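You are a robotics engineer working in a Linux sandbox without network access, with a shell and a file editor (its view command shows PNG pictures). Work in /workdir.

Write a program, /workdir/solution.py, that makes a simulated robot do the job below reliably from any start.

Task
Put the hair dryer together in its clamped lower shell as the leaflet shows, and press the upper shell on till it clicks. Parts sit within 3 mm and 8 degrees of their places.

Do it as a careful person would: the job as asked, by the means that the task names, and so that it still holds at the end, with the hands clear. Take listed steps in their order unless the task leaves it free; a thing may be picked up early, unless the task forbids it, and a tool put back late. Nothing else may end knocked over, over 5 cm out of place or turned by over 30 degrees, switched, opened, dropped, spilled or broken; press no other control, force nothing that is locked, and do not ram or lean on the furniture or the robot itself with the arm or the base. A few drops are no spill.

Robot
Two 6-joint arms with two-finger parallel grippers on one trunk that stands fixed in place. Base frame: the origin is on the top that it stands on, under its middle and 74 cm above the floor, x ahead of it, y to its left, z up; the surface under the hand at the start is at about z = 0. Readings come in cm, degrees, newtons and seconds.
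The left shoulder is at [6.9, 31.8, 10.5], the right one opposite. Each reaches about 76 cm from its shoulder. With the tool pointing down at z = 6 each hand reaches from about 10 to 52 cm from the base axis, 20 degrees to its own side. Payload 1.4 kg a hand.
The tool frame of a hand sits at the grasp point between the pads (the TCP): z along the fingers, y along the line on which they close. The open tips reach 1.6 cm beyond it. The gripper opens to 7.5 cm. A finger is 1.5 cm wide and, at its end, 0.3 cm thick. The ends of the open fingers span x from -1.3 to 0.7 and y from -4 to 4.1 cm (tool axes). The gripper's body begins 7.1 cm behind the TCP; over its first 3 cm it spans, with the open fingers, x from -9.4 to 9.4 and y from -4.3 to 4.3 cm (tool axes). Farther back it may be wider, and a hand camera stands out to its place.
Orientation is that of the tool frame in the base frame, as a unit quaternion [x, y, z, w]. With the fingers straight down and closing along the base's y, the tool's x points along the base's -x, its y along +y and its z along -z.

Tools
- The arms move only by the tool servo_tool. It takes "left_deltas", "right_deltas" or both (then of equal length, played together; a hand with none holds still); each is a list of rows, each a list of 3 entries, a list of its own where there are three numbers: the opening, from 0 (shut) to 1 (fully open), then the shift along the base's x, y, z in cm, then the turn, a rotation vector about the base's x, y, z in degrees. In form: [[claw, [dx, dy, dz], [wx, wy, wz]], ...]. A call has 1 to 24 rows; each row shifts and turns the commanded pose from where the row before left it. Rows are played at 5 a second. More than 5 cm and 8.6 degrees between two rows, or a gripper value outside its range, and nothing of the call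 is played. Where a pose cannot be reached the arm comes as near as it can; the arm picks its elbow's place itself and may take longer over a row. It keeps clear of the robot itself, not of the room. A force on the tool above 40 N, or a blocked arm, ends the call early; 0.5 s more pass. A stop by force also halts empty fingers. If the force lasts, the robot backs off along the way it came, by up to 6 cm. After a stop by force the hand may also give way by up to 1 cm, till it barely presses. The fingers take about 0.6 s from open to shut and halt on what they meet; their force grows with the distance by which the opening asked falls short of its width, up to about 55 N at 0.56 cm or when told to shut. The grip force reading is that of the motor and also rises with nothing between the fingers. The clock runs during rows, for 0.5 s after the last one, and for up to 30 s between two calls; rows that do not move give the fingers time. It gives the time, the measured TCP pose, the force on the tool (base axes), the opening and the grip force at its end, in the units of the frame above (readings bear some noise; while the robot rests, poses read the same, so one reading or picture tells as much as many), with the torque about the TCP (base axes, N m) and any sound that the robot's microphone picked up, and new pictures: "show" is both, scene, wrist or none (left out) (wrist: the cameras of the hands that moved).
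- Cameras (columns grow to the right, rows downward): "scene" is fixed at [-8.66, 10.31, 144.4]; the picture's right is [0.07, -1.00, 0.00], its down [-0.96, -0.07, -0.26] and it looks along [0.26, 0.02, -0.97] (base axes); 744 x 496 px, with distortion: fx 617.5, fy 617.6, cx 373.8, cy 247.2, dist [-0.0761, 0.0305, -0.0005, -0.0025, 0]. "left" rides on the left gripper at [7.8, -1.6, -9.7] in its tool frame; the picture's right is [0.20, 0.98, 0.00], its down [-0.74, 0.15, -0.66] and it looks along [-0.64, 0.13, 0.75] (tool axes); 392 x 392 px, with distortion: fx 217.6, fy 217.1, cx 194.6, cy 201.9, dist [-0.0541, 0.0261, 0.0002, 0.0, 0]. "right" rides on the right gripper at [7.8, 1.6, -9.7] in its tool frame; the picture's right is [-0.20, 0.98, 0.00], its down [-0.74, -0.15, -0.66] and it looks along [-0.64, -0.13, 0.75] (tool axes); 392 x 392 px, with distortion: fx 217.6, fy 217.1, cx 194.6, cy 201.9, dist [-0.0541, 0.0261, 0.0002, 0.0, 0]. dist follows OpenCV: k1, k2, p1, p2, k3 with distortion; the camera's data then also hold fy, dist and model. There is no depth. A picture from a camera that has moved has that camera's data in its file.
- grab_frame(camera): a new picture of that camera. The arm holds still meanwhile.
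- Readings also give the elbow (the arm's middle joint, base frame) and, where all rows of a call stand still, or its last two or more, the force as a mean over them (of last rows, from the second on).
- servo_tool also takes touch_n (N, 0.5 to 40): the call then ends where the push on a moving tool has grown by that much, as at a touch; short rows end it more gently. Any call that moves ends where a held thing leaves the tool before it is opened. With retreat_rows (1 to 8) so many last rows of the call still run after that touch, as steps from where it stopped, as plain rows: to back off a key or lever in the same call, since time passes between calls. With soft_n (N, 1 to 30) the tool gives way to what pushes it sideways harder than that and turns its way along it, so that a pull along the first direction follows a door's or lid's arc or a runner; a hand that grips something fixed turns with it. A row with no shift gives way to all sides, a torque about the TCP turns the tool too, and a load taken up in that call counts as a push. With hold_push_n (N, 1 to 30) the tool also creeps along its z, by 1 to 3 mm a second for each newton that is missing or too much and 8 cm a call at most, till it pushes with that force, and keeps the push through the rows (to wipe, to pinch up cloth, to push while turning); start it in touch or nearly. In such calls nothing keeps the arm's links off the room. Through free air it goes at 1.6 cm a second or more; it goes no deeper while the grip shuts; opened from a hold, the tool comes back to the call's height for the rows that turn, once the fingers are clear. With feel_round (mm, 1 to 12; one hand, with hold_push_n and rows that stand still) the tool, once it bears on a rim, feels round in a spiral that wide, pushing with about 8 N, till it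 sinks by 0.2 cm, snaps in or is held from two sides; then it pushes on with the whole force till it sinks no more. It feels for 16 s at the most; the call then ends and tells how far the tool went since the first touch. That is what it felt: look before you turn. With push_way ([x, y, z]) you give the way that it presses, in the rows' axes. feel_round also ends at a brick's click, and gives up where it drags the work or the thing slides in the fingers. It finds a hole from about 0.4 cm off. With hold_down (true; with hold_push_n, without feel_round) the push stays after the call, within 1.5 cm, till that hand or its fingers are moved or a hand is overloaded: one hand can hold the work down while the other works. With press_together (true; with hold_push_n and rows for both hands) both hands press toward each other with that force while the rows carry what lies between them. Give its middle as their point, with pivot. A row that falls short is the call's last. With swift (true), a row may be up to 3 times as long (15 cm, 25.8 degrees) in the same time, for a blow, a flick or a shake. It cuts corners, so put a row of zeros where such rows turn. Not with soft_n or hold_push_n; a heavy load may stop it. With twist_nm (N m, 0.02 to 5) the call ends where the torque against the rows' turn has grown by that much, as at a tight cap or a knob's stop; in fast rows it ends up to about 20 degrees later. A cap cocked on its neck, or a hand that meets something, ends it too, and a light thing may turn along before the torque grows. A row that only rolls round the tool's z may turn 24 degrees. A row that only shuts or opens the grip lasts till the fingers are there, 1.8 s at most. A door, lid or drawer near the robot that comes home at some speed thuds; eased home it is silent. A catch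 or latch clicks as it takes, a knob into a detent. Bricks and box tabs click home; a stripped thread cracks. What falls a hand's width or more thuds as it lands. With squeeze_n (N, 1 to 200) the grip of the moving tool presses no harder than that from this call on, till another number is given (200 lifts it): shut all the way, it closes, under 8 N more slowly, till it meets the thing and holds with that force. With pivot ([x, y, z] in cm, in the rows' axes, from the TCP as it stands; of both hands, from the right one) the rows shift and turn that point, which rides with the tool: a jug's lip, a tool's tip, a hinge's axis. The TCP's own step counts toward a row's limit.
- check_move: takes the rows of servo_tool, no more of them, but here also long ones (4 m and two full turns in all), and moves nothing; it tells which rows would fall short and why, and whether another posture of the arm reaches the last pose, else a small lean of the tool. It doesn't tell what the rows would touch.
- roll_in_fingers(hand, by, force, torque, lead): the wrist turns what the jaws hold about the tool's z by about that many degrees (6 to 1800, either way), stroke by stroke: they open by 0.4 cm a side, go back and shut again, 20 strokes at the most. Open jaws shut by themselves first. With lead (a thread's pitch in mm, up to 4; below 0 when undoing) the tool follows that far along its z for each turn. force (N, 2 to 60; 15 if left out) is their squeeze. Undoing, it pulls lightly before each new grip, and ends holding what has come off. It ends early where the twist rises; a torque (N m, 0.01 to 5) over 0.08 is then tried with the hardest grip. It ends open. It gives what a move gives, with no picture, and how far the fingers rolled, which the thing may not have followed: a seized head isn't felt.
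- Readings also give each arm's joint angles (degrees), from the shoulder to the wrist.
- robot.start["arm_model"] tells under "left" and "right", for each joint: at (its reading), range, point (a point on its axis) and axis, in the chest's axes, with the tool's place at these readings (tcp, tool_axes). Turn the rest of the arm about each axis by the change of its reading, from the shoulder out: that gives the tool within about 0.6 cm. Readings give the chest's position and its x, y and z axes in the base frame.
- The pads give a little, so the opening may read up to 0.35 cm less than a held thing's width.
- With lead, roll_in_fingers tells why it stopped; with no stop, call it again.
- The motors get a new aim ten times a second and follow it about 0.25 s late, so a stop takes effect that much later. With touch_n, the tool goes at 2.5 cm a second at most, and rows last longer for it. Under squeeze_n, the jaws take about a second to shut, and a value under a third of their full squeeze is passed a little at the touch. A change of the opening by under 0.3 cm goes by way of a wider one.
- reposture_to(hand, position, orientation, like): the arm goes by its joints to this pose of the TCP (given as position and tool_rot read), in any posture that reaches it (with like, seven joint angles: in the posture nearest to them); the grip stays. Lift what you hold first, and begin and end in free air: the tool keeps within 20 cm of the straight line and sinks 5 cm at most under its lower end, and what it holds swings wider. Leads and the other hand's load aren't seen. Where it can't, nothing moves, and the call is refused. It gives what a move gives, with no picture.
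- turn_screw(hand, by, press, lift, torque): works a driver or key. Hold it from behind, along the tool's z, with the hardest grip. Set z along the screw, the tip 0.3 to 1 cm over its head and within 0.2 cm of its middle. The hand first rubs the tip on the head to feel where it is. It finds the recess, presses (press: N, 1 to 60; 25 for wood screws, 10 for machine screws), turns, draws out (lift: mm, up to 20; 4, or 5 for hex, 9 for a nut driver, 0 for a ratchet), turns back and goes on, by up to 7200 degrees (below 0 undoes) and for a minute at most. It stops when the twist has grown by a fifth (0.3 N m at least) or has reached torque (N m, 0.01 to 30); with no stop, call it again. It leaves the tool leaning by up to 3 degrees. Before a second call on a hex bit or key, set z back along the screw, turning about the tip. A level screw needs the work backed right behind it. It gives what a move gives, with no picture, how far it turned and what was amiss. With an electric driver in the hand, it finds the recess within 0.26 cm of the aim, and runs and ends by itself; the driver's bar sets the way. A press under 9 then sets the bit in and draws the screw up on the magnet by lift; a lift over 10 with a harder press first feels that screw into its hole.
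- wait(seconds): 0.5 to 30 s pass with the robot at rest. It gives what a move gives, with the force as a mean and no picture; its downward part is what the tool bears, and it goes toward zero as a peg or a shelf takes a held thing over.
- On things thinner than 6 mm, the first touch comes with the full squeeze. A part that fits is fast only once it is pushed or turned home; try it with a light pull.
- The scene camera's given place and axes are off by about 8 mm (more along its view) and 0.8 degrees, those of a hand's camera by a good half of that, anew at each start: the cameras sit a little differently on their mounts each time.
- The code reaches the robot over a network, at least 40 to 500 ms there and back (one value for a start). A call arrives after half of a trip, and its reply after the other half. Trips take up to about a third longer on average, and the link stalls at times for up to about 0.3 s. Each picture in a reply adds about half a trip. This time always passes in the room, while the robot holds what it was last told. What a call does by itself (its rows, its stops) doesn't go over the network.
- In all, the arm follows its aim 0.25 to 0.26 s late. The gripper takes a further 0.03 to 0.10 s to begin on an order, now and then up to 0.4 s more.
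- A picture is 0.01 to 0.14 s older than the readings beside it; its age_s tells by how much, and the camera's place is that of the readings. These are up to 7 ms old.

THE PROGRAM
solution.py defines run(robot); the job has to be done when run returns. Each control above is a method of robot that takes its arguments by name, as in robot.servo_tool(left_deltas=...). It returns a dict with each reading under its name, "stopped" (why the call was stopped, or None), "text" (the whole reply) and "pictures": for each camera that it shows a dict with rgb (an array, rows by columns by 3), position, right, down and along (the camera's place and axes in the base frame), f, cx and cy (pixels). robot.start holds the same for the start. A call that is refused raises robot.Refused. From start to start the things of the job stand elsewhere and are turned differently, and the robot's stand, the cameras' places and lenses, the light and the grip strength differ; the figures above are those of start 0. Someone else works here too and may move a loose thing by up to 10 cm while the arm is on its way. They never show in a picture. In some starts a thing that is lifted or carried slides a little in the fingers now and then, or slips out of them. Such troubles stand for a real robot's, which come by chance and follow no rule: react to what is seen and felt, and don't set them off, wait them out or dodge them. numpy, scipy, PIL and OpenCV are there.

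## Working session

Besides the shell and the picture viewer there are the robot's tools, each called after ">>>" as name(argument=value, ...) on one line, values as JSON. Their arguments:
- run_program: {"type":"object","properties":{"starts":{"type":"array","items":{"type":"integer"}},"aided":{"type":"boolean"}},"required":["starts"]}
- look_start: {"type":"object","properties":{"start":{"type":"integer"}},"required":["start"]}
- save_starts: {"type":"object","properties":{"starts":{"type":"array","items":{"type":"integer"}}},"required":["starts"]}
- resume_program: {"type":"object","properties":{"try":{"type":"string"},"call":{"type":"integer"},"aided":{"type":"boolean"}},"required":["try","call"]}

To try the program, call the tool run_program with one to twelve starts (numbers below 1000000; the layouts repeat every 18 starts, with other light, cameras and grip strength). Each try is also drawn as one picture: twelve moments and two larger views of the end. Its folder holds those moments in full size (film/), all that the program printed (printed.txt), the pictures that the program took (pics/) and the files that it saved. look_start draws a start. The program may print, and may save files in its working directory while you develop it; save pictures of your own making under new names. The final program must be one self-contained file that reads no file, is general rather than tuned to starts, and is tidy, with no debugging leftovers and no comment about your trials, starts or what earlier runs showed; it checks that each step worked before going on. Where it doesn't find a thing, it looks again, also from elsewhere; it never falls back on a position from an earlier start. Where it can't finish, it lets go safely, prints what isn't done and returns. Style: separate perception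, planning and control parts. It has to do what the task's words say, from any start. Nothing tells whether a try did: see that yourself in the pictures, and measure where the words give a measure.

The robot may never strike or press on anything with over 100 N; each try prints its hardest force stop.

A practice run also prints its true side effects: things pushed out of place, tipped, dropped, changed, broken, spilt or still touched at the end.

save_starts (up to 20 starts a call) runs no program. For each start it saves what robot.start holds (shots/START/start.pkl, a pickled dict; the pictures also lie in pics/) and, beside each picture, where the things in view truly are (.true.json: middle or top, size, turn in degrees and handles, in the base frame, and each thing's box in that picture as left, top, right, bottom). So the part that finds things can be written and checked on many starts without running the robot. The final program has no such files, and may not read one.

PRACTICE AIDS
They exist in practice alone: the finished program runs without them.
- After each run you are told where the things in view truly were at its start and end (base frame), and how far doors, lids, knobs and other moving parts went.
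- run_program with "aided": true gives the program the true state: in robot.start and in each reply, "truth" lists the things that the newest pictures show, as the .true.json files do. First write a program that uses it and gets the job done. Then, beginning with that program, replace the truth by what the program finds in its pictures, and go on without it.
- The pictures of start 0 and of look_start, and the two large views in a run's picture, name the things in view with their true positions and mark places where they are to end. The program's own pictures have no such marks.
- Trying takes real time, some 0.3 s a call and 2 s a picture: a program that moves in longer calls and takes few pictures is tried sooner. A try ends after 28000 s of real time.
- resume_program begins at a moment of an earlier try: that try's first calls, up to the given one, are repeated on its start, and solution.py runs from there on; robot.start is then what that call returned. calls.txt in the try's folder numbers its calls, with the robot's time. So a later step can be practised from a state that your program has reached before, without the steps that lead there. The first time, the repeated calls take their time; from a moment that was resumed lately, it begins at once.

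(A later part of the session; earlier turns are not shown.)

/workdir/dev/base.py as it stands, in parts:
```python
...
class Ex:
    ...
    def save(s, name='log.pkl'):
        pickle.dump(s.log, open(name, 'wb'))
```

```bash
cd /workdir; ls runs/003_start4 runs/003_start4/pics | head -70 | tr '\n' ' '; cut -c1-260 runs/003_start4/printed.txt | head -70; cut -c1-200 runs/003_start4/calls.txt | head -5
```

```text
runs/003_start4: calls.txt film film.png log.pkl pics printed.txt solution.py  runs/003_start4/pics: 000_left.json 000_left.png 000_right.json 000_right.png 000_scene.json 000_scene.png 002_left.json 002_left.png 004_left.json 004_left.png 005_left.json 005_left.png 006_left.json 006_left.png 008_left.json 008_left.png 009_left.json 009_left.png 010_left.json 010_left.png 012_left.json 012_left.png 013_left.json 013_left.png 013_scene.json 013_scene.png 014_left.json 014_left.png 015_left.json 015_left.png 016_left.json 016_left.png 018_left.json 018_left.png 019_left.json 019_left.png 020_left.json 020_left.png 022_left.json 022_left.png 023_left.json 023_left.png 025_left.json 025_left.png 026_left.json 026_left.png /workdir/runs/003_start4 ['.link', 'solution.py', 'printed.txt', 'pics'] True 2
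left cmd [25. 55. 16.] err [-0.21  0.08 -0.71] [-0.3  0.5 -0.1] F [0.4, 0.0, -1.9] q [-47.2, 16.3, 0.0, 79.7, 84.6, 90.1, -47.4] op 7.49 t 1.7
left cmd [50. 32. 14.] err [-0.49 -0.1  -0.01] [-0.3  0.4 -0.3] F [-5.0, -0.3, -1.6] q [-3.0, 14.0, 0.0, 89.3, 42.2, 88.0, -2.6] op 7.49 t 5.1
left cmd [56. 32. 25.] err [ 0.04  0.13 -0.06] [0.1 0.  0. ] F [-5.4, 0.4, -5.1] q [-2.9, 34.4, 0.0, 35.9, 69.6, 88.1, -2.3] op 7.49 t 7.3
left cmd [50. 22. 14.] err [ 0.18 -0.07 -0.3 ] [ 0.1  0.7 -0.4] F [4.0, -0.5, 1.5] q [11.8, 17.5, 0.0, 85.4, 43.3, 96.5, 9.4] op 7.49 t 9.7
left cmd [56. 22. 25.] err [-0.24 -0.37  0.38] [-0.3 -0.9 -0.2] F [-7.2, 1.1, -5.2] q [11.1, 36.6, 0.0, 31.3, 71.7, 97.0, 8.4] op 7.49 t 11.8
left cmd [50. 12. 14.] err [ 0.02 -0.02 -0.35] [ 0.4  0.6 -0.5] F [4.3, -1.8, 1.8] q [25.3, 25.2, 0.0, 74.5, 48.6, 104.1, 20.7] op 7.49 t 14.2
left cmd [56. 12. 25.] err [-1.34 -0.41 -0.78] [-1.2 -1.5  0. ] F [-4.9, 1.9, -1.9] q [23.8, 44.4, 0.0, 20.3, 76.0, 104.6, 19.0] op 7.49 t 16.1
left cmd [50.  4. 14.] err [-1.03 -0.07 -2.46] [ 0.8  1.8 -0.2] F [6.1, -3.7, 1.5] q [35.0, 35.1, 0.0, 63.6, 53.2, 108.8, 29.8] op 7.49 t 18.3
left cmd [56.  4. 25.] err [-3.5  -0.1  -5.78] [-0.6  2.2 -0.1] F [-2.7, 0.3, -1.6] q [33.1, 51.7, 0.0, 17.4, 77.7, 109.1, 27.5] op 7.49 t 20.1
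t: 20.1
left_position: [52.5, 3.9, 19.22]
left_tool_rot: [-0.001, 0.946, -0.005, 0.324]
left_force: [-2.7, 0.3, -1.6]
left_torque: [-0.06, -0.06, 0.06]
left_opening: 7.49
left_grasp_force: 0.1
left_joint angles: [33.1, 51.7, 0.0, 17.4, 77.7, 109.1, 27.5]
left_elbow: [25.17, 17.4, 26.68]
left hand out of reach, approached as far as the arm can: row 4 (row 4: the arm can't take that pose from this posture; short by 2.3 cm and 1.0 degrees)
right_position: [39.78, -29.55, 12.06]
right_tool_rot: [0.0, 1.0, 0.004, -0.013]
right_force: [-0.1, -0.1, -0.6]
right_torque: [-0.01, -0.05, 0.0]
right_opening: 7.48
right_grasp_force: 0.1
right_joint angles: [0.5, 26.2, 0.0, 73.5, 81.8, 89.5, 0.5]
right_elbow: [19.47, -29.82, 34.18]
left joints allow a turn about the tool's z of: [0.0, -10.0]
chest position: [0.0, 0.02, 10.51]
chest axes: [[1.0, 0.0, 0.0], [0.0, 1.0, 0.0], [0.0, 0.0, 1.0]]
{'stopped': <class 'NoneType'>, 'text': <class 'str'>, 't': <class 'float'>, 'left_position': <class 'list'>, 'left_tool_rot': <class 'list'>, 'left_force': <class 'list'>, 'left_torque': <class 'list'>, 'left_opening': <class 'float'>, 'left_grasp_force': <cl
[{'name': 'nozzle grille', 'centre': [31.5, 39.0, 3.0], 'size': [0.4, 5.2, 5.2], 'yaw': -90.0, 'tilt': 0, 'foot_top_z': [0.4, 5.6]}, {'name': 'lint filter', 'centre': [32.5, 44.0, 4.1], 'size': [0.4, 7.2, 7.2], 'yaw': -90.0, 'tilt': 0, 'foot_top_z': [0.5, 7.7]
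left cmd [42. 20. 15.] err [-3.39  0.2  -6.32] [0.7 2.7 0.3] F [3.1, -1.2, 1.0] q [14.8, 27.8, 0.0, 79.0, 76.0, 89.9, 15.1] op 7.49 t 22.8
left cmd [44. 24. 12.] err [-3.34 -0.02 -5.69] [0.3 1.7 0.3] F [0.2, 0.2, 1.4] q [8.7, 30.0, 0.0, 80.9, 70.8, 90.0, 9.0] op 7.49 t 24.5
left cmd [44. 16. 12.] err [-3.25  0.44 -5.96] [0.2 1.5 0. ] F [-1.9, 1.2, 0.2] q [19.0, 34.5, 0.0, 74.5, 72.5, 89.7, 18.9] op 7.49 t 26.2
left cmd [38. 17. 10.] err [ 0.   -0.15 -5.2 ] [-1.4 -5.8 -0.5] F [6.5, 0.0, 6.8] q [20.2, 21.5, 0.0, 95.8, 56.7, 90.7, 19.7] op 7.49 t 28.0
left cmd [32. 17. 10.] err [ 5.34 -0.44 -5.02] [ -1.  -17.5  -1.7] F [15.1, 3.3, 1.7] q [23.3, 10.9, 0.0, 109.4, 43.1, 95.6, 20.8] op 7.49 t 29.6
left cmd [36. 12. 11.] err [-2.75  1.33 -5.66] [ 5.5 -2.   0.7] F [1.4, 3.1, 0.8] q [39.4, 20.8, 0.0, 97.4, 63.7, 95.5, -39.7] op 7.49 t 33.0
left cmd [28. 12. 10.] err [ 4.53  0.71 -5.4 ] [  4.1 -16.5   1.6] F [24.1, 8.9, -4.8] q [45.1, 11.8, 0.0, 111.9, 47.6, 104.7, -34.3] op 7.5 t 34.7
left cmd [42. 14. 12.] err [-3.38  0.31 -5.79] [ 2.8 -0.4  0.1] F [-3.6, 2.1, -0.7] q [32.0, 28.1, 0.0, 84.2, 68.7, 92.6, -47.8] op 7.49 t 36.9
left cmd [42. 26. 12.] err [-0.18 -2.81 -5.42] [-8.6 -5.8  0.5] F [7.6, -7.8, -0.9] q [0.9, 19.8, 0.0, 96.4, 57.9, 81.5, 61.8] op 7.43 t 41.6
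STOPPED stopped in row 6 (left hand): the arm was blocked (hand on something outside); the commanded pose is now the measured one
left cmd [30. 21. 10.] err [11.5   1.15 -0.98] [ -1.2 -33.3   4.6] F [0.7, 0.0, 0.7] q [8.0, -4.6, 0.0, 123.7, 28.0, 94.6, 71.4] op 7.5 t 44.3
taken
{'stopped': None, 'text': 'every row is in reach', 'every row is in reach': '', 'truth': [{'name': 'nozzle grille', 'centre': [31.5, 39.0, 3.0], 'size': [0.4, 5.2, 5.2], 'yaw': -90.0, 'tilt': 0, 'foot_top_z': [0.4, 5.6]}, {'name': 'lint filter', 'centre': [32.
1 1.7 s servo_tool
2 5.1 s servo_tool
3 7.3 s servo_tool
4 9.7 s servo_tool
5 11.8 s servo_tool
```

View /workdir/runs/003_start4/film.png

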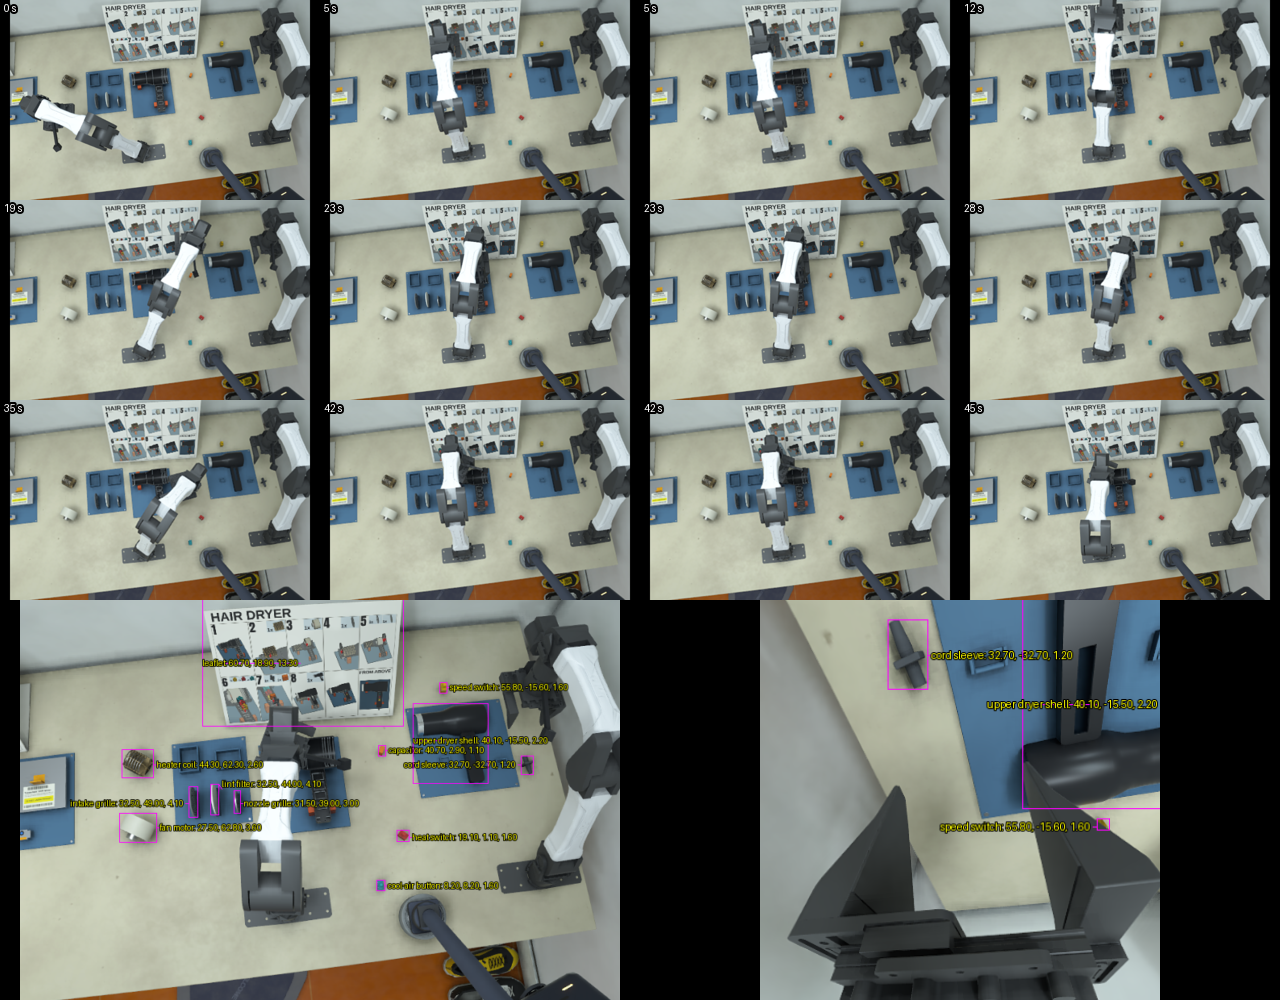

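```bash
cd /workdir; cat > dev/mos.py <<'EOF'
import sys
from PIL import Image, ImageDraw
def mosaic(files, out, cols=3, scale=1.0, crop=None, rot=False):
    ims=[]
    for f in files:
        im=Image.open(f).convert('RGB') if isinstance(f,str) else Image.fromarray(f)
        if crop: im=im.crop(crop)
        if rot: im=im.rotate(180)
        im=im.resize((int(im.width*scale),int(im.height*scale)),Image.BICUBIC)
        if isinstance(f,str): ImageDraw.Draw(im).text((3,3),f.split('/')[-1],fill=(255,255,0))
        ims.append(im)
    w=max(i.width for i in ims); h=max(i.height for i in ims)
    W=Image.new('RGB',(w*cols,h*((len(ims)+cols-1)//cols)))
    for i,im in enumerate(ims): W.paste(im,((i%cols)*w,(i//cols)*h))
    W.save(out)
EOF
python3 -c "
import sys; sys.path.insert(0,'dev')
from mos import *
d='runs/003_start4/pics/%03d_left.png'
mosaic([d%i for i in (2,4,5,6,8,9)],'tmp/a.png',3,1.6,(0,0,392,330),True)
mosaic([d%i for i in (13,14,15,16,19,20)],'tmp/b.png',3,1.6,(0,0,392,330),False)
"
```

```text
(no output)
```

View /workdir/tmp/a.png

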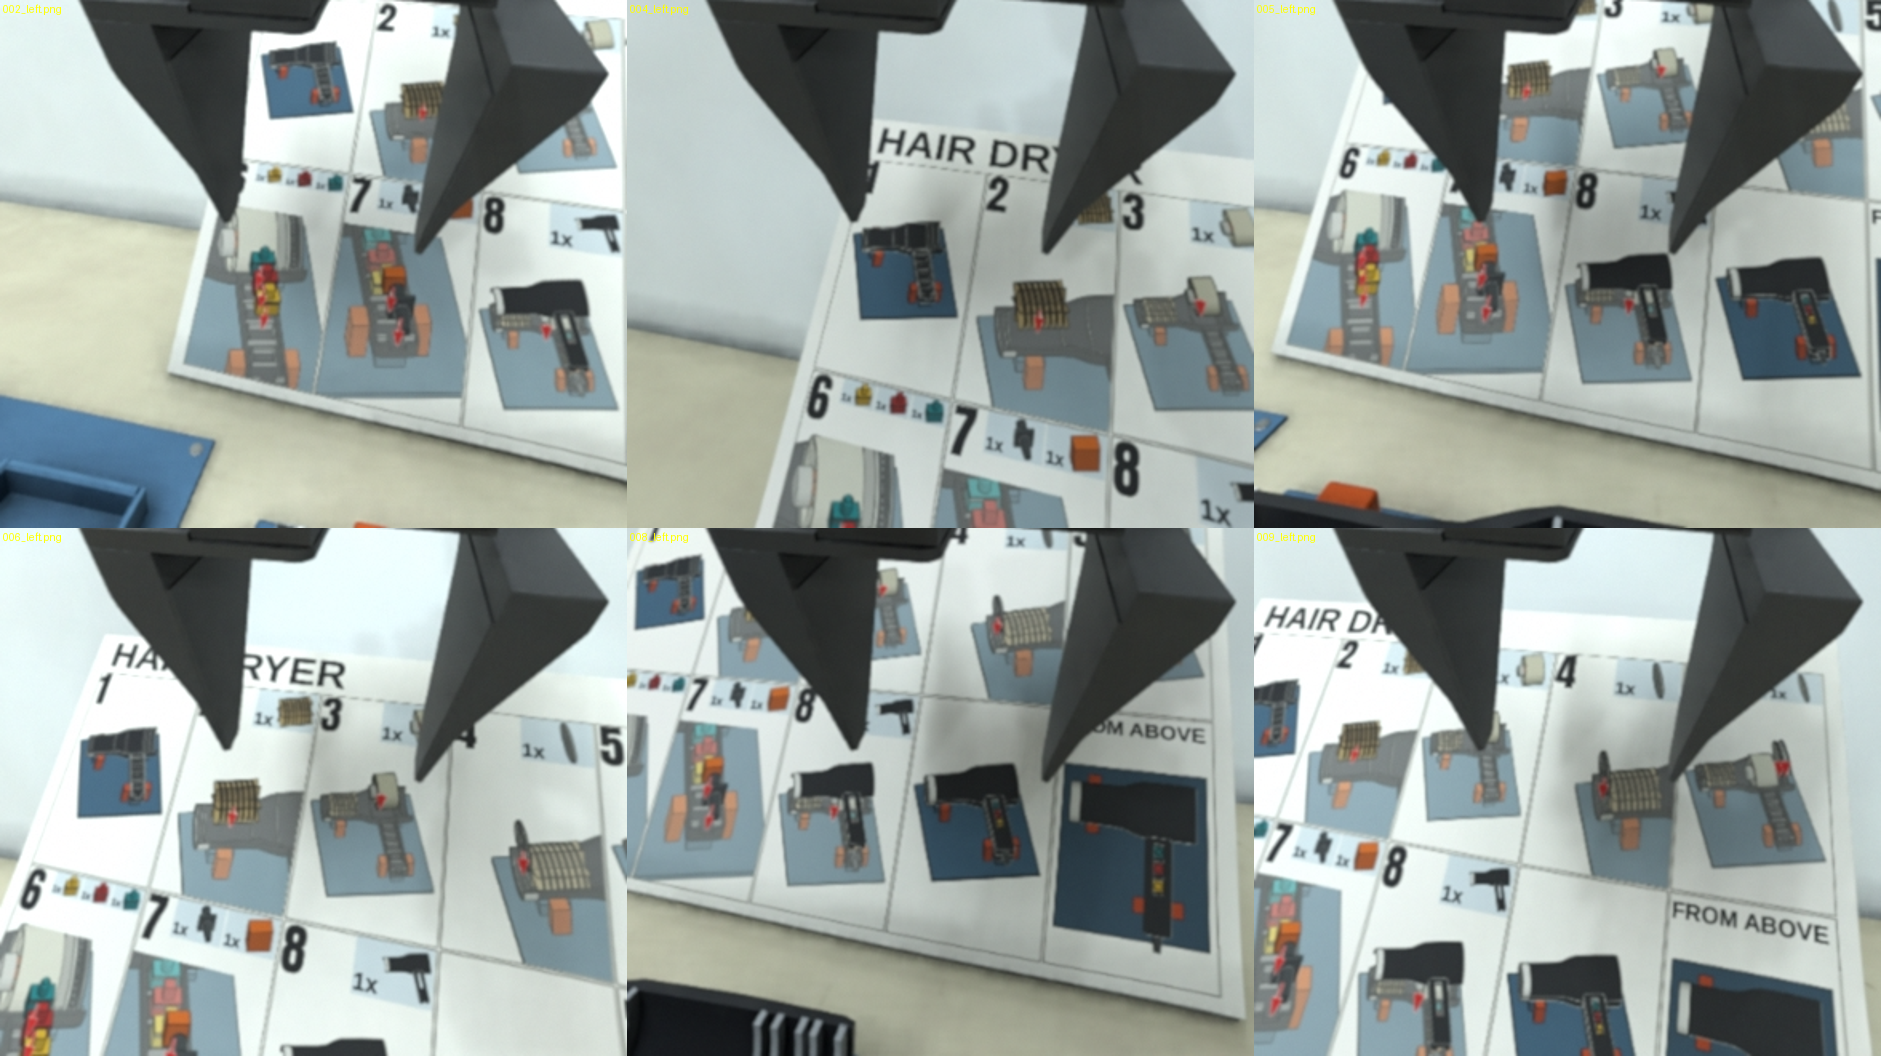

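View /workdir/tmp/b.png

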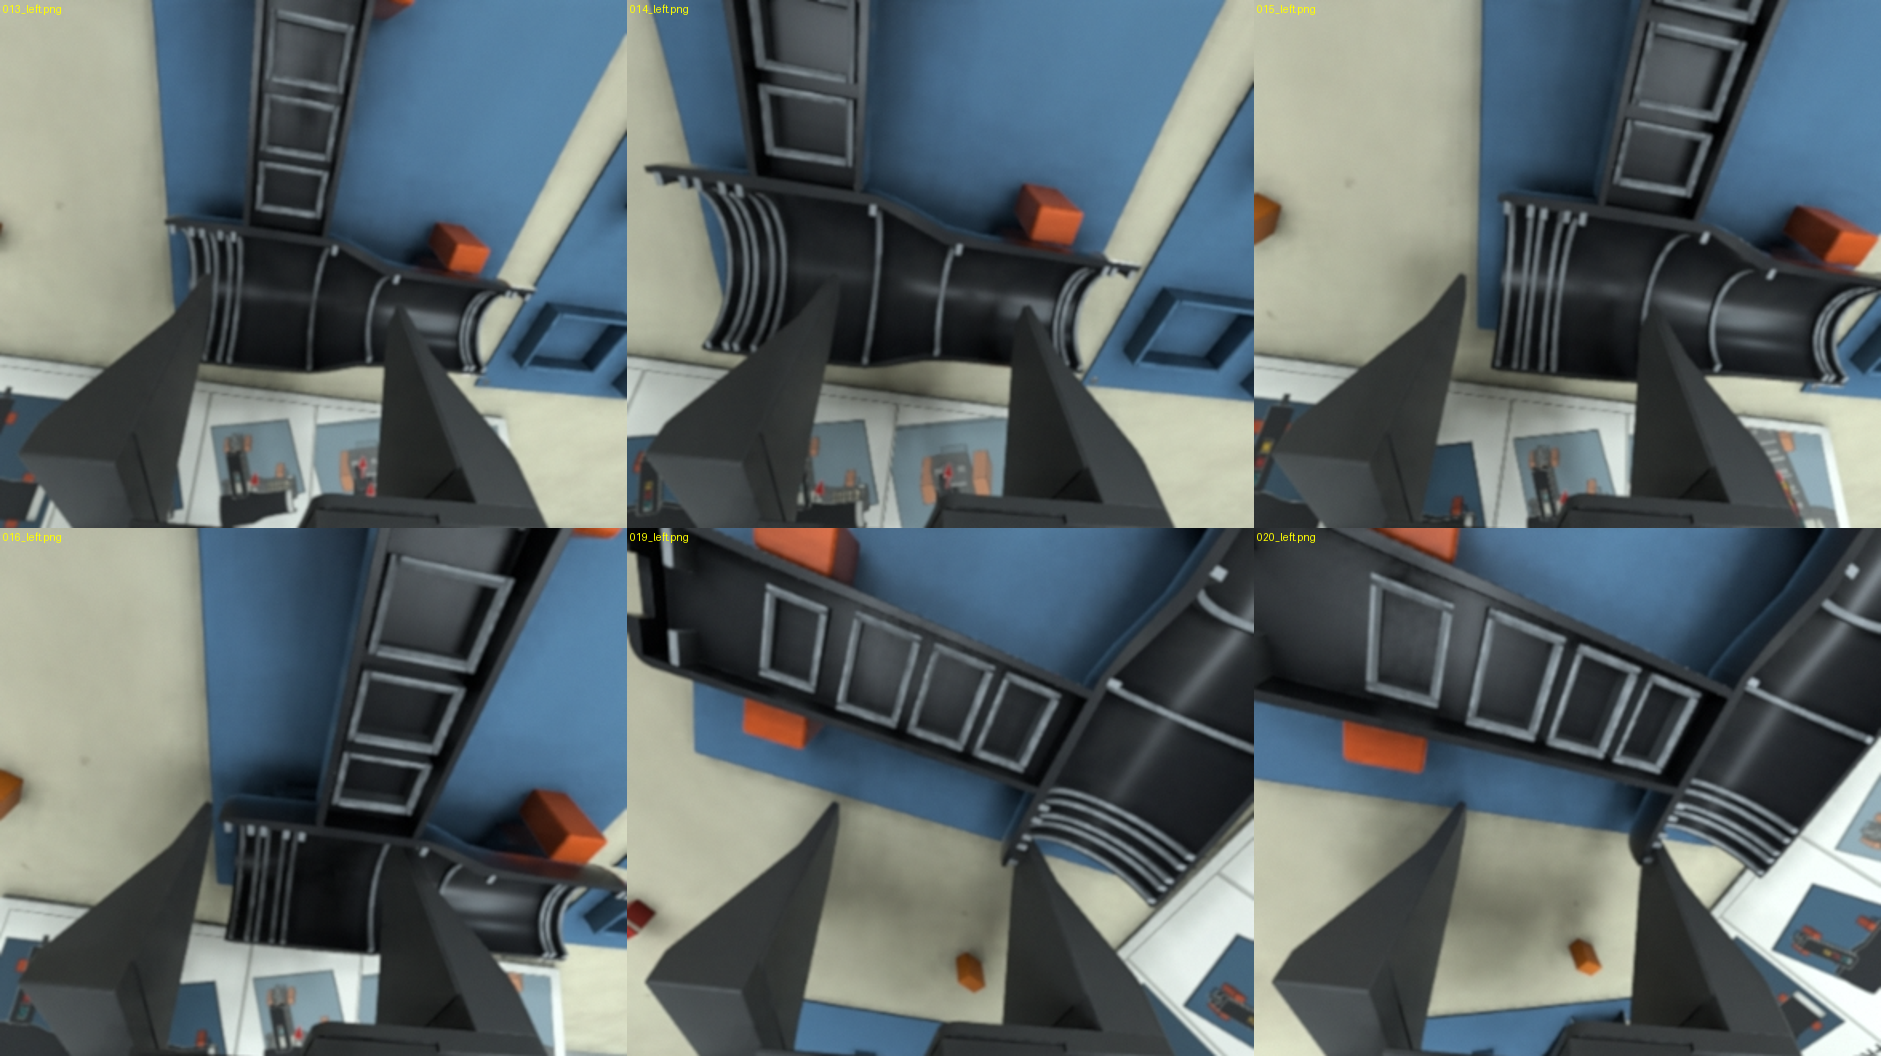

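```bash
cd /workdir; cat > tmp/k.py <<'EOF'
import pickle, numpy as np
from scipy.spatial.transform import Rotation as Rot
np.set_printoptions(precision=3, suppress=True, linewidth=150)
for s in (0,2,9):
  d=pickle.load(open(f'shots/{s}/start.pkl','rb'))
  for h in ('left','right'):
    m=d['arm_model'][h]
    q=np.array([0,0,0,90,90,90,0.])
    R=np.eye(3); t=np.zeros(3); P=[];A=[]
    for i in range(7):
        p=np.array(m['point'][i]); a=np.array(m['axis'][i])
        P.append(R@p+t); A.append(R@a)
        if i==2: continue
        Ri=Rot.from_rotvec(a/np.linalg.norm(a)*np.radians(q[i]-m['at'][i])).as_matrix()
        t=t+R@(p-Ri@p); R=R@Ri
    print(s,h, np.array(P).ravel(), R@m['tcp']+t)
    if s==0: print(np.array(A), R@np.array(m['tool_axes']).T)
EOF
python3 tmp/k.py
```

```text
0 left [ 6.    30.    -4.09   8.004 29.996  0.     8.004 29.996  0.     7.996 29.999 26.405 32.495 30.001 32.396 36.456 30.001 24.995 32.504 30.004 21.466] [28.103 30.006  8.369]
[[ 0.  0. -1.]
 [-0.  1.  0.]
 [ 0.  0.  0.]
 [-0.  1.  0.]
 [-0.  1.  0.]
 [ 1.  0.  0.]
 [-0. -0.  1.]] [[-1.  0.  0.]
 [ 0.  1.  0.]
 [-0.  0. -1.]]
0 right [  6.    -30.     -4.09    8.    -29.994  -0.      8.    -29.994  -0.      7.994 -29.997  26.404  32.493 -29.997  32.401  36.447 -30.004  25.006
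  32.502 -29.999  21.476] [ 28.104 -30.006   8.368]
[[ 0.  0.  1.]
 [ 0.  1.  0.]
 [ 0.  0.  0.]
 [ 0.  1. -0.]
 [ 0.  1. -0.]
 [-1.  0. -0.]
 [ 0. -0. -1.]] [[-1. -0.  0.]
 [-0.  1. -0.]
 [-0. -0. -1.]]
2 left [ 6.    30.    -4.09   8.    29.997 -0.     8.    29.997 -0.     7.997 30.002 26.405 32.498 29.993 32.401 36.442 30.004 25.007 32.497 30.002 21.477] [28.095 29.997  8.371]
2 right [  6.    -30.     -4.09    8.    -29.998  -0.      8.    -29.998  -0.      7.994 -30.     26.4    32.502 -29.994  32.408  36.451 -29.998  25.001
  32.492 -30.001  21.473] [ 28.095 -29.997   8.378]
9 left [ 6.    30.    -4.09   8.002 30.001  0.     8.002 30.001  0.     7.999 29.992 26.405 32.499 29.997 32.404 36.447 30.002 25.004 32.494 29.996 21.473] [28.094 29.996  8.372]
9 right [  6.    -30.     -4.09    8.    -29.995   0.      8.    -29.995   0.      7.999 -30.002  26.399  32.498 -30.005  32.406  36.455 -30.004  25.007
  32.5   -30.006  21.474] [ 28.106 -30.002   8.373]
```

```bash
cd /workdir; cat > dev/kin.py <<'EOF'
import numpy as np
from scipy.spatial.transform import Rotation as Rot
DOWN = np.diag([-1., 1., -1.])
def _rot(i, j):
    def f(deg):
        c, s = np.cos(np.radians(deg)), np.sin(np.radians(deg))
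        R = np.eye(3); R[i, i] = R[j, j] = c; R[i, j] = -s; R[j, i] = s
        return R
    return f
rx, ry, rz = _rot(1, 2), _rot(2, 0), _rot(0, 1)
def pose(R=np.eye(3), p=(0, 0, 0)):
    T = np.eye(4); T[:3, :3] = R; T[:3, 3] = p
    return T
def inv(T): return pose(T[:3, :3].T, -T[:3, :3].T @ T[:3, 3])
BASE = {'left': np.array([6., 30., 10.5]), 'right': np.array([6., -30., 10.5])}
LO = np.array([-148, -88, -88, -178, -88, -118.]); HI = np.array([148, 118, 85, -2, 88, 118.])
LINKS = np.array([[2, 0, 0], [0, 0, 26.4], [24.5, 0, 6], [0, 0, -7.4], [0, 0, 0], [-4.4, 0, -16.63]])
def frames(h, q):
    R, p, out = np.eye(3), BASE[h], []
    for turn, a, l in zip((rz, ry, ry, ry, rx, rz), q, LINKS):
        R = R @ turn(a); out.append((R, p)); p = p + R @ l
    return out, pose(R @ DOWN, p)
def fk(h, q): return frames(h, q)[1]
def ik(h, T):
    R = T[:3, :3] @ DOWN
    w = T[:3, 3] - R @ LINKS[5] - BASE[h]
    a1 = np.degrees(np.arctan2(w[1], w[0]))
    M = rz(-a1) @ R
    pitch = np.degrees(np.arctan2(M[0, 2], M[2, 2])); a5 = -np.degrees(np.arcsin(np.clip(M[1, 2], -1, 1))); a6 = np.degrees(np.arctan2(M[1, 0], M[1, 1]))
    v = rz(-a1) @ w - ry(pitch) @ LINKS[3] - LINKS[0]
    l1, l2, d = 26.4, np.hypot(24.5, 6), np.hypot(v[0], v[2])
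    c = (d * d - l1 * l1 - l2 * l2) / (2 * l1 * l2)
    if abs(c) > 1: return None
    b = np.arccos(c)
    a2 = np.degrees(np.arctan2(v[0], v[2]) - np.arctan2(l2 * np.sin(b), l1 + l2 * c))
    a3 = np.degrees(b - np.arctan2(24.5, 6))
    return np.array([a1, a2, a3, pitch - a2 - a3, a5, a6])
def margin(q): return -99 if q is None else min((q - LO).min(), (HI - q).min(), (q[2] + 76.2) / 4 - 2)
def read_q(h, r):
    j = np.array(r[h + '_joint angles']); s = 1 if h == 'right' else -1
    return np.array([s * j[0], j[1], j[3] - 90, j[4] - 90, -s * (j[5] - 90), -s * j[6]])
def read_T(h, r): return pose(Rot.from_quat(r[h + '_tool_rot']).as_matrix(), r[h + '_position'])
def cam_T(p): 
    R = np.array([p['right'], p['down'], p['along']]).T
    return pose(Rot.from_matrix(R).as_matrix(), p['position'])
EOF
cat > tmp/k.py <<'EOF'
import sys; sys.path.insert(0,'dev')
from kin import *
import pickle, cv2
np.set_printoptions(precision=3, suppress=True, linewidth=150)
L=pickle.load(open('runs/003_start4/log.pkl','rb'))
for r in L[1:12:2]:
    q=read_q('left',r); T=read_T('left',r); print(q, ik('left',T)-q, fk('left',q)[:3,3]-T[:3,3])
for h in ('left','right'):
    X=[]
    for s in range(18):
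        d=pickle.load(open(f'shots/{s}/start.pkl','rb')); X.append(inv(read_T(h,d))@cam_T(d['pictures'][h]))
    print(np.mean(X,0), np.std(X,0))
for s in range(18):
    d=pickle.load(open(f'shots/{s}/start.pkl','rb')); o=[]
    for h in ('left','right'):
        g=d['pictures'][h]['rgb'].astype(np.float32).mean(2)
        g1=np.hypot(cv2.Sobel(g,5,1,0),cv2.Sobel(g,5,0,1)); gb=cv2.GaussianBlur(g,(0,0),2); g2=np.hypot(cv2.Sobel(gb,5,1,0),cv2.Sobel(gb,5,0,1))
        m=g2>np.percentile(g2,99.5); r=np.percentile(g1[m]/g2[m],85); o+=[round(float(2/np.sqrt(r*r-1)),2), round(float(np.median(abs(g-cv2.blur(g,(3,3))))),2)]
    print(s,o)
for z in (2,6,10,14):
  for yaw in (0,90,115):
    o=[]
    for tilt in (0,10,20,30,45):
        ok=[x for x in np.arange(0,85,.5) if margin(ik('left',pose(ry(-tilt)@rz(yaw)@DOWN,[6+x,30,z])))>1]
        o.append((float(min(ok)),float(max(ok))) if ok else None)
    print(z,yaw,o)
EOF
python3 tmp/k.py
```

```text
[ 47.2  16.3 -10.3  -5.4   0.1 -47.4] [-0.018 -0.022 -0.06   0.046  0.003  0.104] [-0.008  0.013 -0.037]
[  2.9  34.4 -54.1 -20.4  -1.9  -2.3] [-0.092  0.289 -0.47   0.325  0.203  0.109] [-0.013  0.029  0.04 ]
[-11.1  36.6 -58.7 -18.3   7.    8.4] [ 0.022  0.208 -0.374  0.188 -0.138  0.029] [-0.023  0.027  0.005]
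[-23.8  44.4 -69.7 -14.   14.6  19. ] [-0.028  1.313 -2.766  1.493  0.057  0.065] [ 0.001  0.014 -0.057]
[-33.1  51.7 -72.6 -12.3  19.1  27.5] [ 0.002 -0.413  0.729 -0.39   0.011 -0.04 ] [ 0.007 -0.014 -0.047]
[ -8.7  30.   -9.1 -19.2   0.    9. ] [-0.054  0.058 -0.017  0.01   0.073  0.099] [0.003 0.02  0.028]
[[ 0.203 -0.738 -0.643  7.823]
 [ 0.979  0.153  0.134 -1.619]
 [-0.001 -0.657  0.754 -9.583]
 [ 0.     0.     0.     1.   ]] [[0.001 0.001 0.001 0.032]
 [0.    0.001 0.001 0.043]
 [0.001 0.001 0.001 0.018]
 [0.    0.    0.    0.   ]]
[[-0.202 -0.739 -0.643  7.817]
 [ 0.979 -0.153 -0.133  1.626]
 [-0.    -0.657  0.754 -9.625]
 [ 0.     0.     0.     1.   ]] [[0.001 0.001 0.001 0.029]
 [0.    0.001 0.001 0.024]
 [0.001 0.001 0.001 0.018]
 [0.    0.    0.    0.   ]]
0 [0.83, 0.52, 0.92, 0.52]
1 [0.7, 0.56, 0.89, 0.52]
2 [0.72, 0.74, 0.76, 0.56]
3 [0.78, 0.74, 0.83, 0.63]
4 [1.06, 0.59, 0.89, 0.59]
5 [1.18, 0.48, 0.77, 0.56]
6 [0.8, 0.52, 0.84, 0.48]
7 [0.75, 0.63, 0.86, 0.52]
8 [1.11, 0.56, 0.88, 0.48]
9 [1.03, 0.81, 0.9, 0.48]
10 [0.72, 0.78, 0.72, 0.56]
11 [0.76, 0.67, 1.02, 0.52]
12 [0.7, 0.63, 0.9, 0.48]
13 [1.14, 0.59, 0.87, 0.59]
14 [0.76, 0.52, 1.05, 0.52]
15 [0.81, 0.89, 1.04, 0.52]
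16 [1.26, 0.59, 1.05, 0.48]
17 [0.98, 0.74, 1.01, 0.48]
2 0 [(0.0, 46.0), (0.0, 50.5), (2.0, 55.0), (5.5, 59.0), (13.0, 65.5)]
2 90 [(0.0, 50.5), (0.0, 55.0), (0.0, 59.0), (2.0, 63.5), (5.0, 69.0)]
2 115 [(0.0, 52.5), (0.0, 56.5), (1.5, 61.0), (4.0, 65.5), (7.0, 70.5)]
6 0 [(1.0, 44.0), (1.5, 49.0), (2.5, 53.5), (5.0, 58.0), (10.5, 64.5)]
6 90 [(2.5, 48.0), (3.5, 53.5), (6.0, 58.0), (8.0, 62.5), (10.5, 68.5)]
6 115 [(5.0, 50.0), (6.0, 55.5), (7.5, 60.0), (9.5, 64.0), (11.5, 70.0)]
10 0 [(4.0, 40.5), (4.0, 47.0), (4.0, 51.5), (5.0, 56.0), (9.0, 63.0)]
10 90 [(7.0, 45.0), (7.0, 51.5), (8.0, 56.0), (9.5, 60.5), (12.0, 67.0)]
10 115 [(9.5, 46.5), (8.5, 53.5), (9.5, 58.0), (11.0, 63.0), (13.0, 69.0)]
14 0 [(9.5, 35.5), (7.5, 43.5), (6.0, 49.0), (5.0, 54.0), (9.0, 61.0)]
14 90 [(13.0, 39.5), (10.5, 48.5), (9.5, 54.0), (10.5, 59.0), (12.5, 65.5)]
14 115 [(15.0, 41.5), (12.0, 50.5), (11.0, 56.0), (12.0, 61.0), (14.0, 67.5)]
```

```bash
cd /workdir; cat > dev/ex.py <<'EOF'
import pickle, os, time
from kin import *
XC = {'left': pose(Rot.from_matrix([[.203,-.738,-.643],[.979,.153,.134],[-.001,-.657,.754]]).as_matrix(), [7.823,-1.619,-9.583]),
      'right': pose(Rot.from_matrix([[-.202,-.739,-.643],[.979,-.153,-.133],[0,-.657,.754]]).as_matrix(), [7.817,1.626,-9.625])}
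GP = np.array([[0,y,1.6] for y in (-4.1,4.1)]+[[x,y,z] for x in (-9.4,1) for y in (-6,6) for z in (-7.1,-10)]+[[x,y,-7.5] for x in (6,10) for y in (-3,3)]+[[-13,y,z] for y in (-3,3) for z in (-14,-22)])
def delta(A, B): return list(B[:3,3]-A[:3,3]), list(Rot.from_matrix(B[:3,:3]@A[:3,:3].T).as_rotvec(degrees=True))
class Ex:
    def __init__(s, robot):
        s.r = robot; s.last = robot.start; s.log = [robot.start]
        s.cmd = {h: read_T(h, s.last) for h in BASE}
        s.claw = {h: min(1, s.last[h+'_opening']/7.5) for h in BASE}
        s.truth = {}; s.note(robot.start)
    def note(s, r):
        for t in r.get('truth', []): s.truth[t['name']] = t
    def keep(s, r, tag=None):
        r['tag'] = tag; r['cmd'] = dict(s.cmd); s.log.append(r); s.last = {**s.last, **r}; s.note(r)
        return r
    def play(s, h, Ts, claw=None, still=1, show='none', tag=None, quiet=False, **kw):
        if claw is not None: s.claw[h] = claw
        Ts = list(Ts); Ts += [Ts[-1] if Ts else s.cmd[h]]*still
        while Ts:
            part, Ts = Ts[:24], Ts[24:]
            rows = [[s.claw[h], *delta(a, b)] for a, b in zip([s.cmd[h]]+part, part)]
            r = s.r.servo_tool(**{h+'_deltas': rows}, show='none' if Ts else show, **kw)
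            bad = r['stopped'] or 'out of reach' in r['text']
            s.cmd[h] = read_T(h, r) if bad else part[-1]
            s.keep(r, tag)
            if bad: print('STOPPED', r['stopped'], [l for l in r['text'].split('\n') if 'reach' in l]); break
        if not quiet:
            d = delta(s.cmd[h], read_T(h, r))
            print(len(s.log)-1, tag, h, 'cmd', s.cmd[h][:3,3].round(2), 'err', np.round(d[0],2), np.round(d[1],1), 'F', r.get(h+'_force'), 'op', r.get(h+'_opening'), 't', r['t'])
        return r
    def jpath(s, h, q0, q1, step=3.5):
        n = 1
        while True:
            Ts = [fk(h, q0+(q1-q0)*k/n) for k in range(n+1)]
            if all(np.linalg.norm(d[0])<step and np.linalg.norm(d[1])<8.2 for d in map(delta, Ts, Ts[1:])): return Ts[1:]
            n += 1
    def line(s, h, T, step=2., A=None):
        A = s.cmd[h] if A is None else A
        p, w = map(np.array, delta(A, T)); n = max(1, int(np.ceil(max(np.linalg.norm(p)/step, np.linalg.norm(w)/8))))
        return [pose(Rot.from_rotvec(w*k/n, degrees=True).as_matrix()@A[:3,:3], A[:3,3]+p*k/n) for k in range(1, n+1)]
    def clear(s, h, T, zmin=9):
        P = GP@T[:3,:3].T+T[:3,3]
        c = P[:,2].min()-zmin
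        L = s.leaf
        l = (P-[L[0],L[1],0])@rz(L[2])      # x along the board, y to its back
        d = np.maximum(np.maximum(abs(l[:,0])-21, (-9.65+l[:,2]*.45)-l[:,1]), l[:,2]-26.5)
        return min(c, d.min()-2.5)
    def goto(s, h, T, zmin=9, **kw):
        q0, q1 = ik(h, s.cmd[h]), ik(h, T)
        if margin(q1) < 1 or s.clear(h, T, zmin) < 0: return None
        for lift in (0, 10, 20, 30):
            up = np.array([0, -lift*.6, 0, 0, 0, 0])
            a, b = q0+up, q1+up
            Ts = s.jpath(h, q0, q1) if lift == 0 else s.jpath(h, q0, a)+s.jpath(h, a, b)+s.jpath(h, b, q1)
            lim = min(0, s.clear(h, s.cmd[h], zmin))-.3
            if all(s.clear(h, X, zmin) >= lim for X in Ts): return s.play(h, Ts, **kw)
        print('no path'); return None
    def view(s, h, target, dist, yaw, pitch=0, roll=0, px=(0, -.42)):
        az = np.degrees(np.arctan2(target[1]-BASE[h][1], target[0]-BASE[h][0]))
        R = rz(az)@ry(-pitch)@rx(roll)@rz(yaw)@DOWN
        v = np.array([*px, 1]); v = XC[h][:3,:3]@v/np.linalg.norm(v)*dist+XC[h][:3,3]
        return pose(R, np.array(target)-R@v)
    def save(s, name='log.pkl'): pickle.dump(s.log, open(name, 'wb'))
EOF
cat > solution.py <<'EOF'
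import sys; sys.path.insert(0, '/workdir/dev')
from ex import *
def run(robot):
    e = Ex(robot); rng = np.random.default_rng(1)
    n = np.array(e.truth['nozzle grille']['centre']); off = n-[31.5, 39, 3]
    L = e.truth['leaflet']; e.leaf = (*L['centre'][:2], L['yaw'])
    try:
        for h in ('left', 'right'):
            sg = 1 if h == 'left' else -1
            e.goto(h, pose(rz(sg*35)@ry(-8)@DOWN, [26, sg*(52 if h=='left' else 40), 15]))
            for c in (1, .66, .33, 0.05, 0): e.play(h, [], claw=c, still=4, show='wrist', tag='grip')
            e.play(h, [], claw=1, still=3)
        h = 'left'; views = []
        for tgt in ([41.5,27,4],[41.5,16,4],[35,17,4],[27,17,4],[36,21,3]):
            k = 0
            for _ in range(400):
                T = e.view(h, np.array(tgt)+off, rng.uniform(13, 24), rng.uniform(-115,115), rng.uniform(-15,35), rng.uniform(-30,30))
                if margin(ik(h,T))>3 and e.clear(h,T)>0 and T[2,3] < 17:
                    views.append(T); k += 1
                    if k == 7: break
        while views:
            q = ik(h, e.cmd[h]); i = int(np.argmin([abs(ik(h,T)-q).max() for T in views]))
            e.goto(h, views.pop(i), show='wrist', tag='fix')
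        # friction
        T0 = pose(DOWN, np.array([33,17,11.5])+off); e.goto(h, T0, tag='fr0', show='wrist')
        for ax in range(3):
            for d in (.2,.2,.2,.2,.2,-.2,-.2,-.2,-.2,-.2,-.2,-.2,-.2,.2,.2,.2):
                T = e.cmd[h].copy(); T[ax,3] += d; e.play(h, [T], tag='fr')
        for name in ('heater coil', 'fan motor', 'lint filter', 'speed switch', 'heat switch', 'capacitor', 'cord sleeve', 'upper dryer shell'):
            if name not in e.truth: continue
            c = np.array(e.truth[name]['centre'])
            h = 'left' if c[1] > -3 else 'right'
            if h == 'right' and e.cmd['left'][1,3] < 30: e.goto('left', pose(rz(35)@ry(-8)@DOWN, [26, 52, 15]))
            big = e.truth[name]['size'][1] > 5; views = []
            for _ in range(2000):
                T = e.view(h, c, rng.uniform(13, 19)+(5 if big else 0)+(5 if 'shell' in name else 0), (-100,-60,-20,20,60,100)[len(views)]+rng.uniform(-15,15), rng.uniform(-15,35), rng.uniform(-30,30))
                if margin(ik(h,T))>3 and e.clear(h,T,9 if h=='left' else 6)>0 and T[1,3] > -42 and T[0,3] > 10:
                    views.append(T)
                    if len(views) == 6: break
            for T in views: e.goto(h, T, 9 if h=='left' else 6, show='wrist', tag=name)
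    finally:
        e.save()
EOF
```

```text
(no output)
```

>>> run_program(starts=[10], aided=true)

```text
start 10: the program ran to its end; ended at 278 s after 137 calls; force stops 0; side effects: none; picture: runs/004_start10/film.png
truly, at the start (base frame, cm): nozzle grille middle [26.5, 44.0, 3.0], turned -90.0 degrees; lint filter middle [27.5, 49.0, 4.1], turned -90.0 degrees; intake grille middle [27.5, 54.0, 4.1], turned -90.0 degrees; heater coil middle [12.1, 46.7, 2.6], turned -170.0 degrees; fan motor middle [30.1, 64.2, 3.6], turned -117.0 degrees; cool-air button middle [20.2, 15.9, 1.6], turned 132.0 degrees; heat switch middle [24.3, 4.3, 1.6], turned 63.0 degrees; speed switch middle [40.7, 8.8, 1.6], turned 62.0 degrees; capacitor middle [31.9, -23.8, 1.4], turned -20.0 degrees; cord sleeve middle [16.8, -20.2, 1.2], turned 153.0 degrees; upper dryer shell middle [54.6, -13.0, 2.1], turned 99.0 degrees; leaflet middle [57.5, 23.4, 13.3], turned -91.0 degrees
truly, at the end (base frame, cm): nozzle grille middle [26.5, 44.0, 3.0], turned -90.0 degrees; lint filter middle [27.5, 49.0, 4.1], turned -90.0 degrees; intake grille middle [27.5, 54.0, 4.1], turned -90.0 degrees; heater coil middle [12.1, 46.7, 2.6], turned -170.0 degrees; fan motor middle [30.1, 64.2, 3.6], turned -117.0 degrees; cool-air button middle [20.2, 15.9, 1.6], turned 132.0 degrees; heat switch middle [24.3, 4.3, 1.6], turned 63.0 degrees; speed switch middle [40.7, 8.8, 1.6], turned 62.0 degrees; capacitor middle [39.6, -22.6, 1.4], turned -14.0 degrees; upper dryer shell middle [54.6, -13.0, 2.1], turned 99.0 degrees; leaflet middle [57.5, 23.4, 13.3], turned -91.0 degrees
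34.28 -26.07   8.68] err [-0.22 -0.17 -0.05] [-0.2  0.1 -0.6] F [-2.3, -0.5, -0.8] op 7.5 t 233.9
122 capacitor right cmd [ 33.77 -21.94   9.53] err [-0.17  0.01  0.01] [ 0.6 -0.2 -0.4] F [-2.7, -0.3, -1.1] op 7.5 t 236.1
123 capacitor right cmd [ 30.03 -25.33   9.34] err [-0.04 -0.01  0.09] [-0.4  0.3 -0.4] F [1.4, 0.4, 1.3] op 7.5 t 239.3
124 capacitor right cmd [ 32.25 -22.37   9.  ] err [-0.25 -0.04 -0.04] [ 0.4  0.2 -0.6] F [-0.8, -0.2, -0.2] op 7.5 t 241.8
STOPPED stopped in row 18 (right hand): the arm was blocked (forearm on something outside); the commanded pose is now the measured one ["right hand out of reach, approached as far as the arm can: row 18 (row 18: the arm would meet the robot's body; short by 0.3 cm and 6.0 degrees)"]
125 cord sleeve right cmd [ 15.04 -22.88  10.39] err [0. 0. 0.] [0. 0. 0.] F [-0.6, 0.2, -1.0] op 7.5 t 246.4
STOPPED stopped in row 2 (right hand): the arm was blocked (forearm on something outside); the commanded pose is now the measured one []
126 cord sleeve right cmd [ 15.47 -22.86   9.76] err [0. 0. 0.] [0. 0. 0.] F [0.1, 0.2, -0.8] op 7.5 t 247.8
STOPPED stopped in row 2 (right hand): the arm was blocked (forearm on something outside); the commanded pose is now the measured one []
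127 cord sleeve right cmd [ 15.74 -23.07   9.72] err [0. 0. 0.] [0. 0. 0.] F [-0.1, 1.5, 1.1] op 7.5 t 249.1
128 cord sleeve right cmd [ 18.91 -19.8    8.36] err [-0.37 -0.22 -0.15] [-0.7  0.2  0.2] F [-2.0, -1.2, -0.4] op 7.5 t 252.8
129 cord sleeve right cmd [ 16.12 -16.23   8.04] err [-0.19 -0.12 -0.13] [0.1 0.5 0.4] F [0.2, -3.5, -0.8] op 7.5 t 255.2
130 cord sleeve right cmd [ 15.84 -18.4    8.88] err [0.16 0.13 0.1 ] [ 0.2 -0.4  0.4] F [0.0, 1.0, 0.6] op 7.5 t 257.4
132 upper dryer shell right cmd [ 45.94 -12.46  14.71] err [-0.24  0.08 -0.08] [-0.2  0.3  0.9] F [-0.2, -0.1, 1.0] op 7.5 t 265.1
133 upper dryer shell right cmd [ 49.04 -10.19  13.13] err [-0.08 -0.12  0.24] [ 0.3 -0.1  0.2] F [-2.5, -1.4, -1.0] op 7.5 t 267.5
134 upper dryer shell right cmd [ 48.67 -12.92  15.06] err [-0.14  0.07 -0.44] [-0.8  0.7  0.1] F [-0.6, 0.7, -1.8] op 7.5 t 270.1
135 upper dryer shell right cmd [ 46.53 -14.25  15.82] err [ 0.23 -0.28 -0.39] [-0.7  0.5 -0.1] F [2.6, 1.8, 2.0] op 7.5 t 272.1
136 upper dryer shell right cmd [ 49.49 -24.19  13.8 ] err [ 0.06  0.01 -0.35] [-0.5  0.2  0. ] F [3.0, -0.4, 1.0] op 7.5 t 275.1
137 upper dryer shell right cmd [44.55 -9.59 16.19] err [-0.06 -0.11 -0.08] [0.1 0.  0.8] F [-1.0, -3.9, -2.2] op 7.5 t 278.2
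```

```bash
cd /workdir; cat > dev/lg.py <<'EOF'
import pickle, sys
from kin import *
from mos import mosaic
np.set_printoptions(precision=3, suppress=True, linewidth=170)
def load(run): return pickle.load(open(f'/workdir/runs/{run}/log.pkl','rb'))
def pics(L, tag=None, h=None):
    return [(i, c, r) for i, r in enumerate(L) for c in r.get('pictures', {}) if c != 'scene' and (tag is None or r.get('tag') == tag) and h in (None, c)]
EOF
grep -c . runs/004_start10/printed.txt; grep STOP runs/004_start10/printed.txt | wc -l; python3 -c "
import sys; sys.path.insert(0,'dev')
from lg import *
L=load('004_start10')
P=pics(L,'fix'); print([p[0] for p in P])
mosaic([r['pictures'][c]['rgb'] for i,c,r in P[::3]],'tmp/a.png',4,1.25,(0,0,392,300))
import collections; print(collections.Counter(r.get('tag') for i,c,r in pics(L)))
ims=[]
for t in ('heater coil','fan motor','lint filter'):
    ims+=[r['pictures'][c]['rgb'][10:210,96:296] for i,c,r in pics(L,t)][:6]
    ims+=[ims[-1]*0]*(-len(ims)%6)
mosaic(ims,'tmp/b.png',6,1.6)
"
```

```text
137
3
[15, 16, 17, 18, 19, 20, 21, 22, 23, 24, 25, 26, 27, 28, 29, 30, 31, 32, 33, 34, 35, 36, 37, 38, 39, 40, 41, 42, 43, 44, 45, 46, 47, 48, 49]
Counter({'fix': 35, 'grip': 10, 'heater coil': 6, 'fan motor': 6, 'lint filter': 6, 'capacitor': 6, 'cord sleeve': 6, 'upper dryer shell': 6, None: 2, 'fr0': 1})
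```

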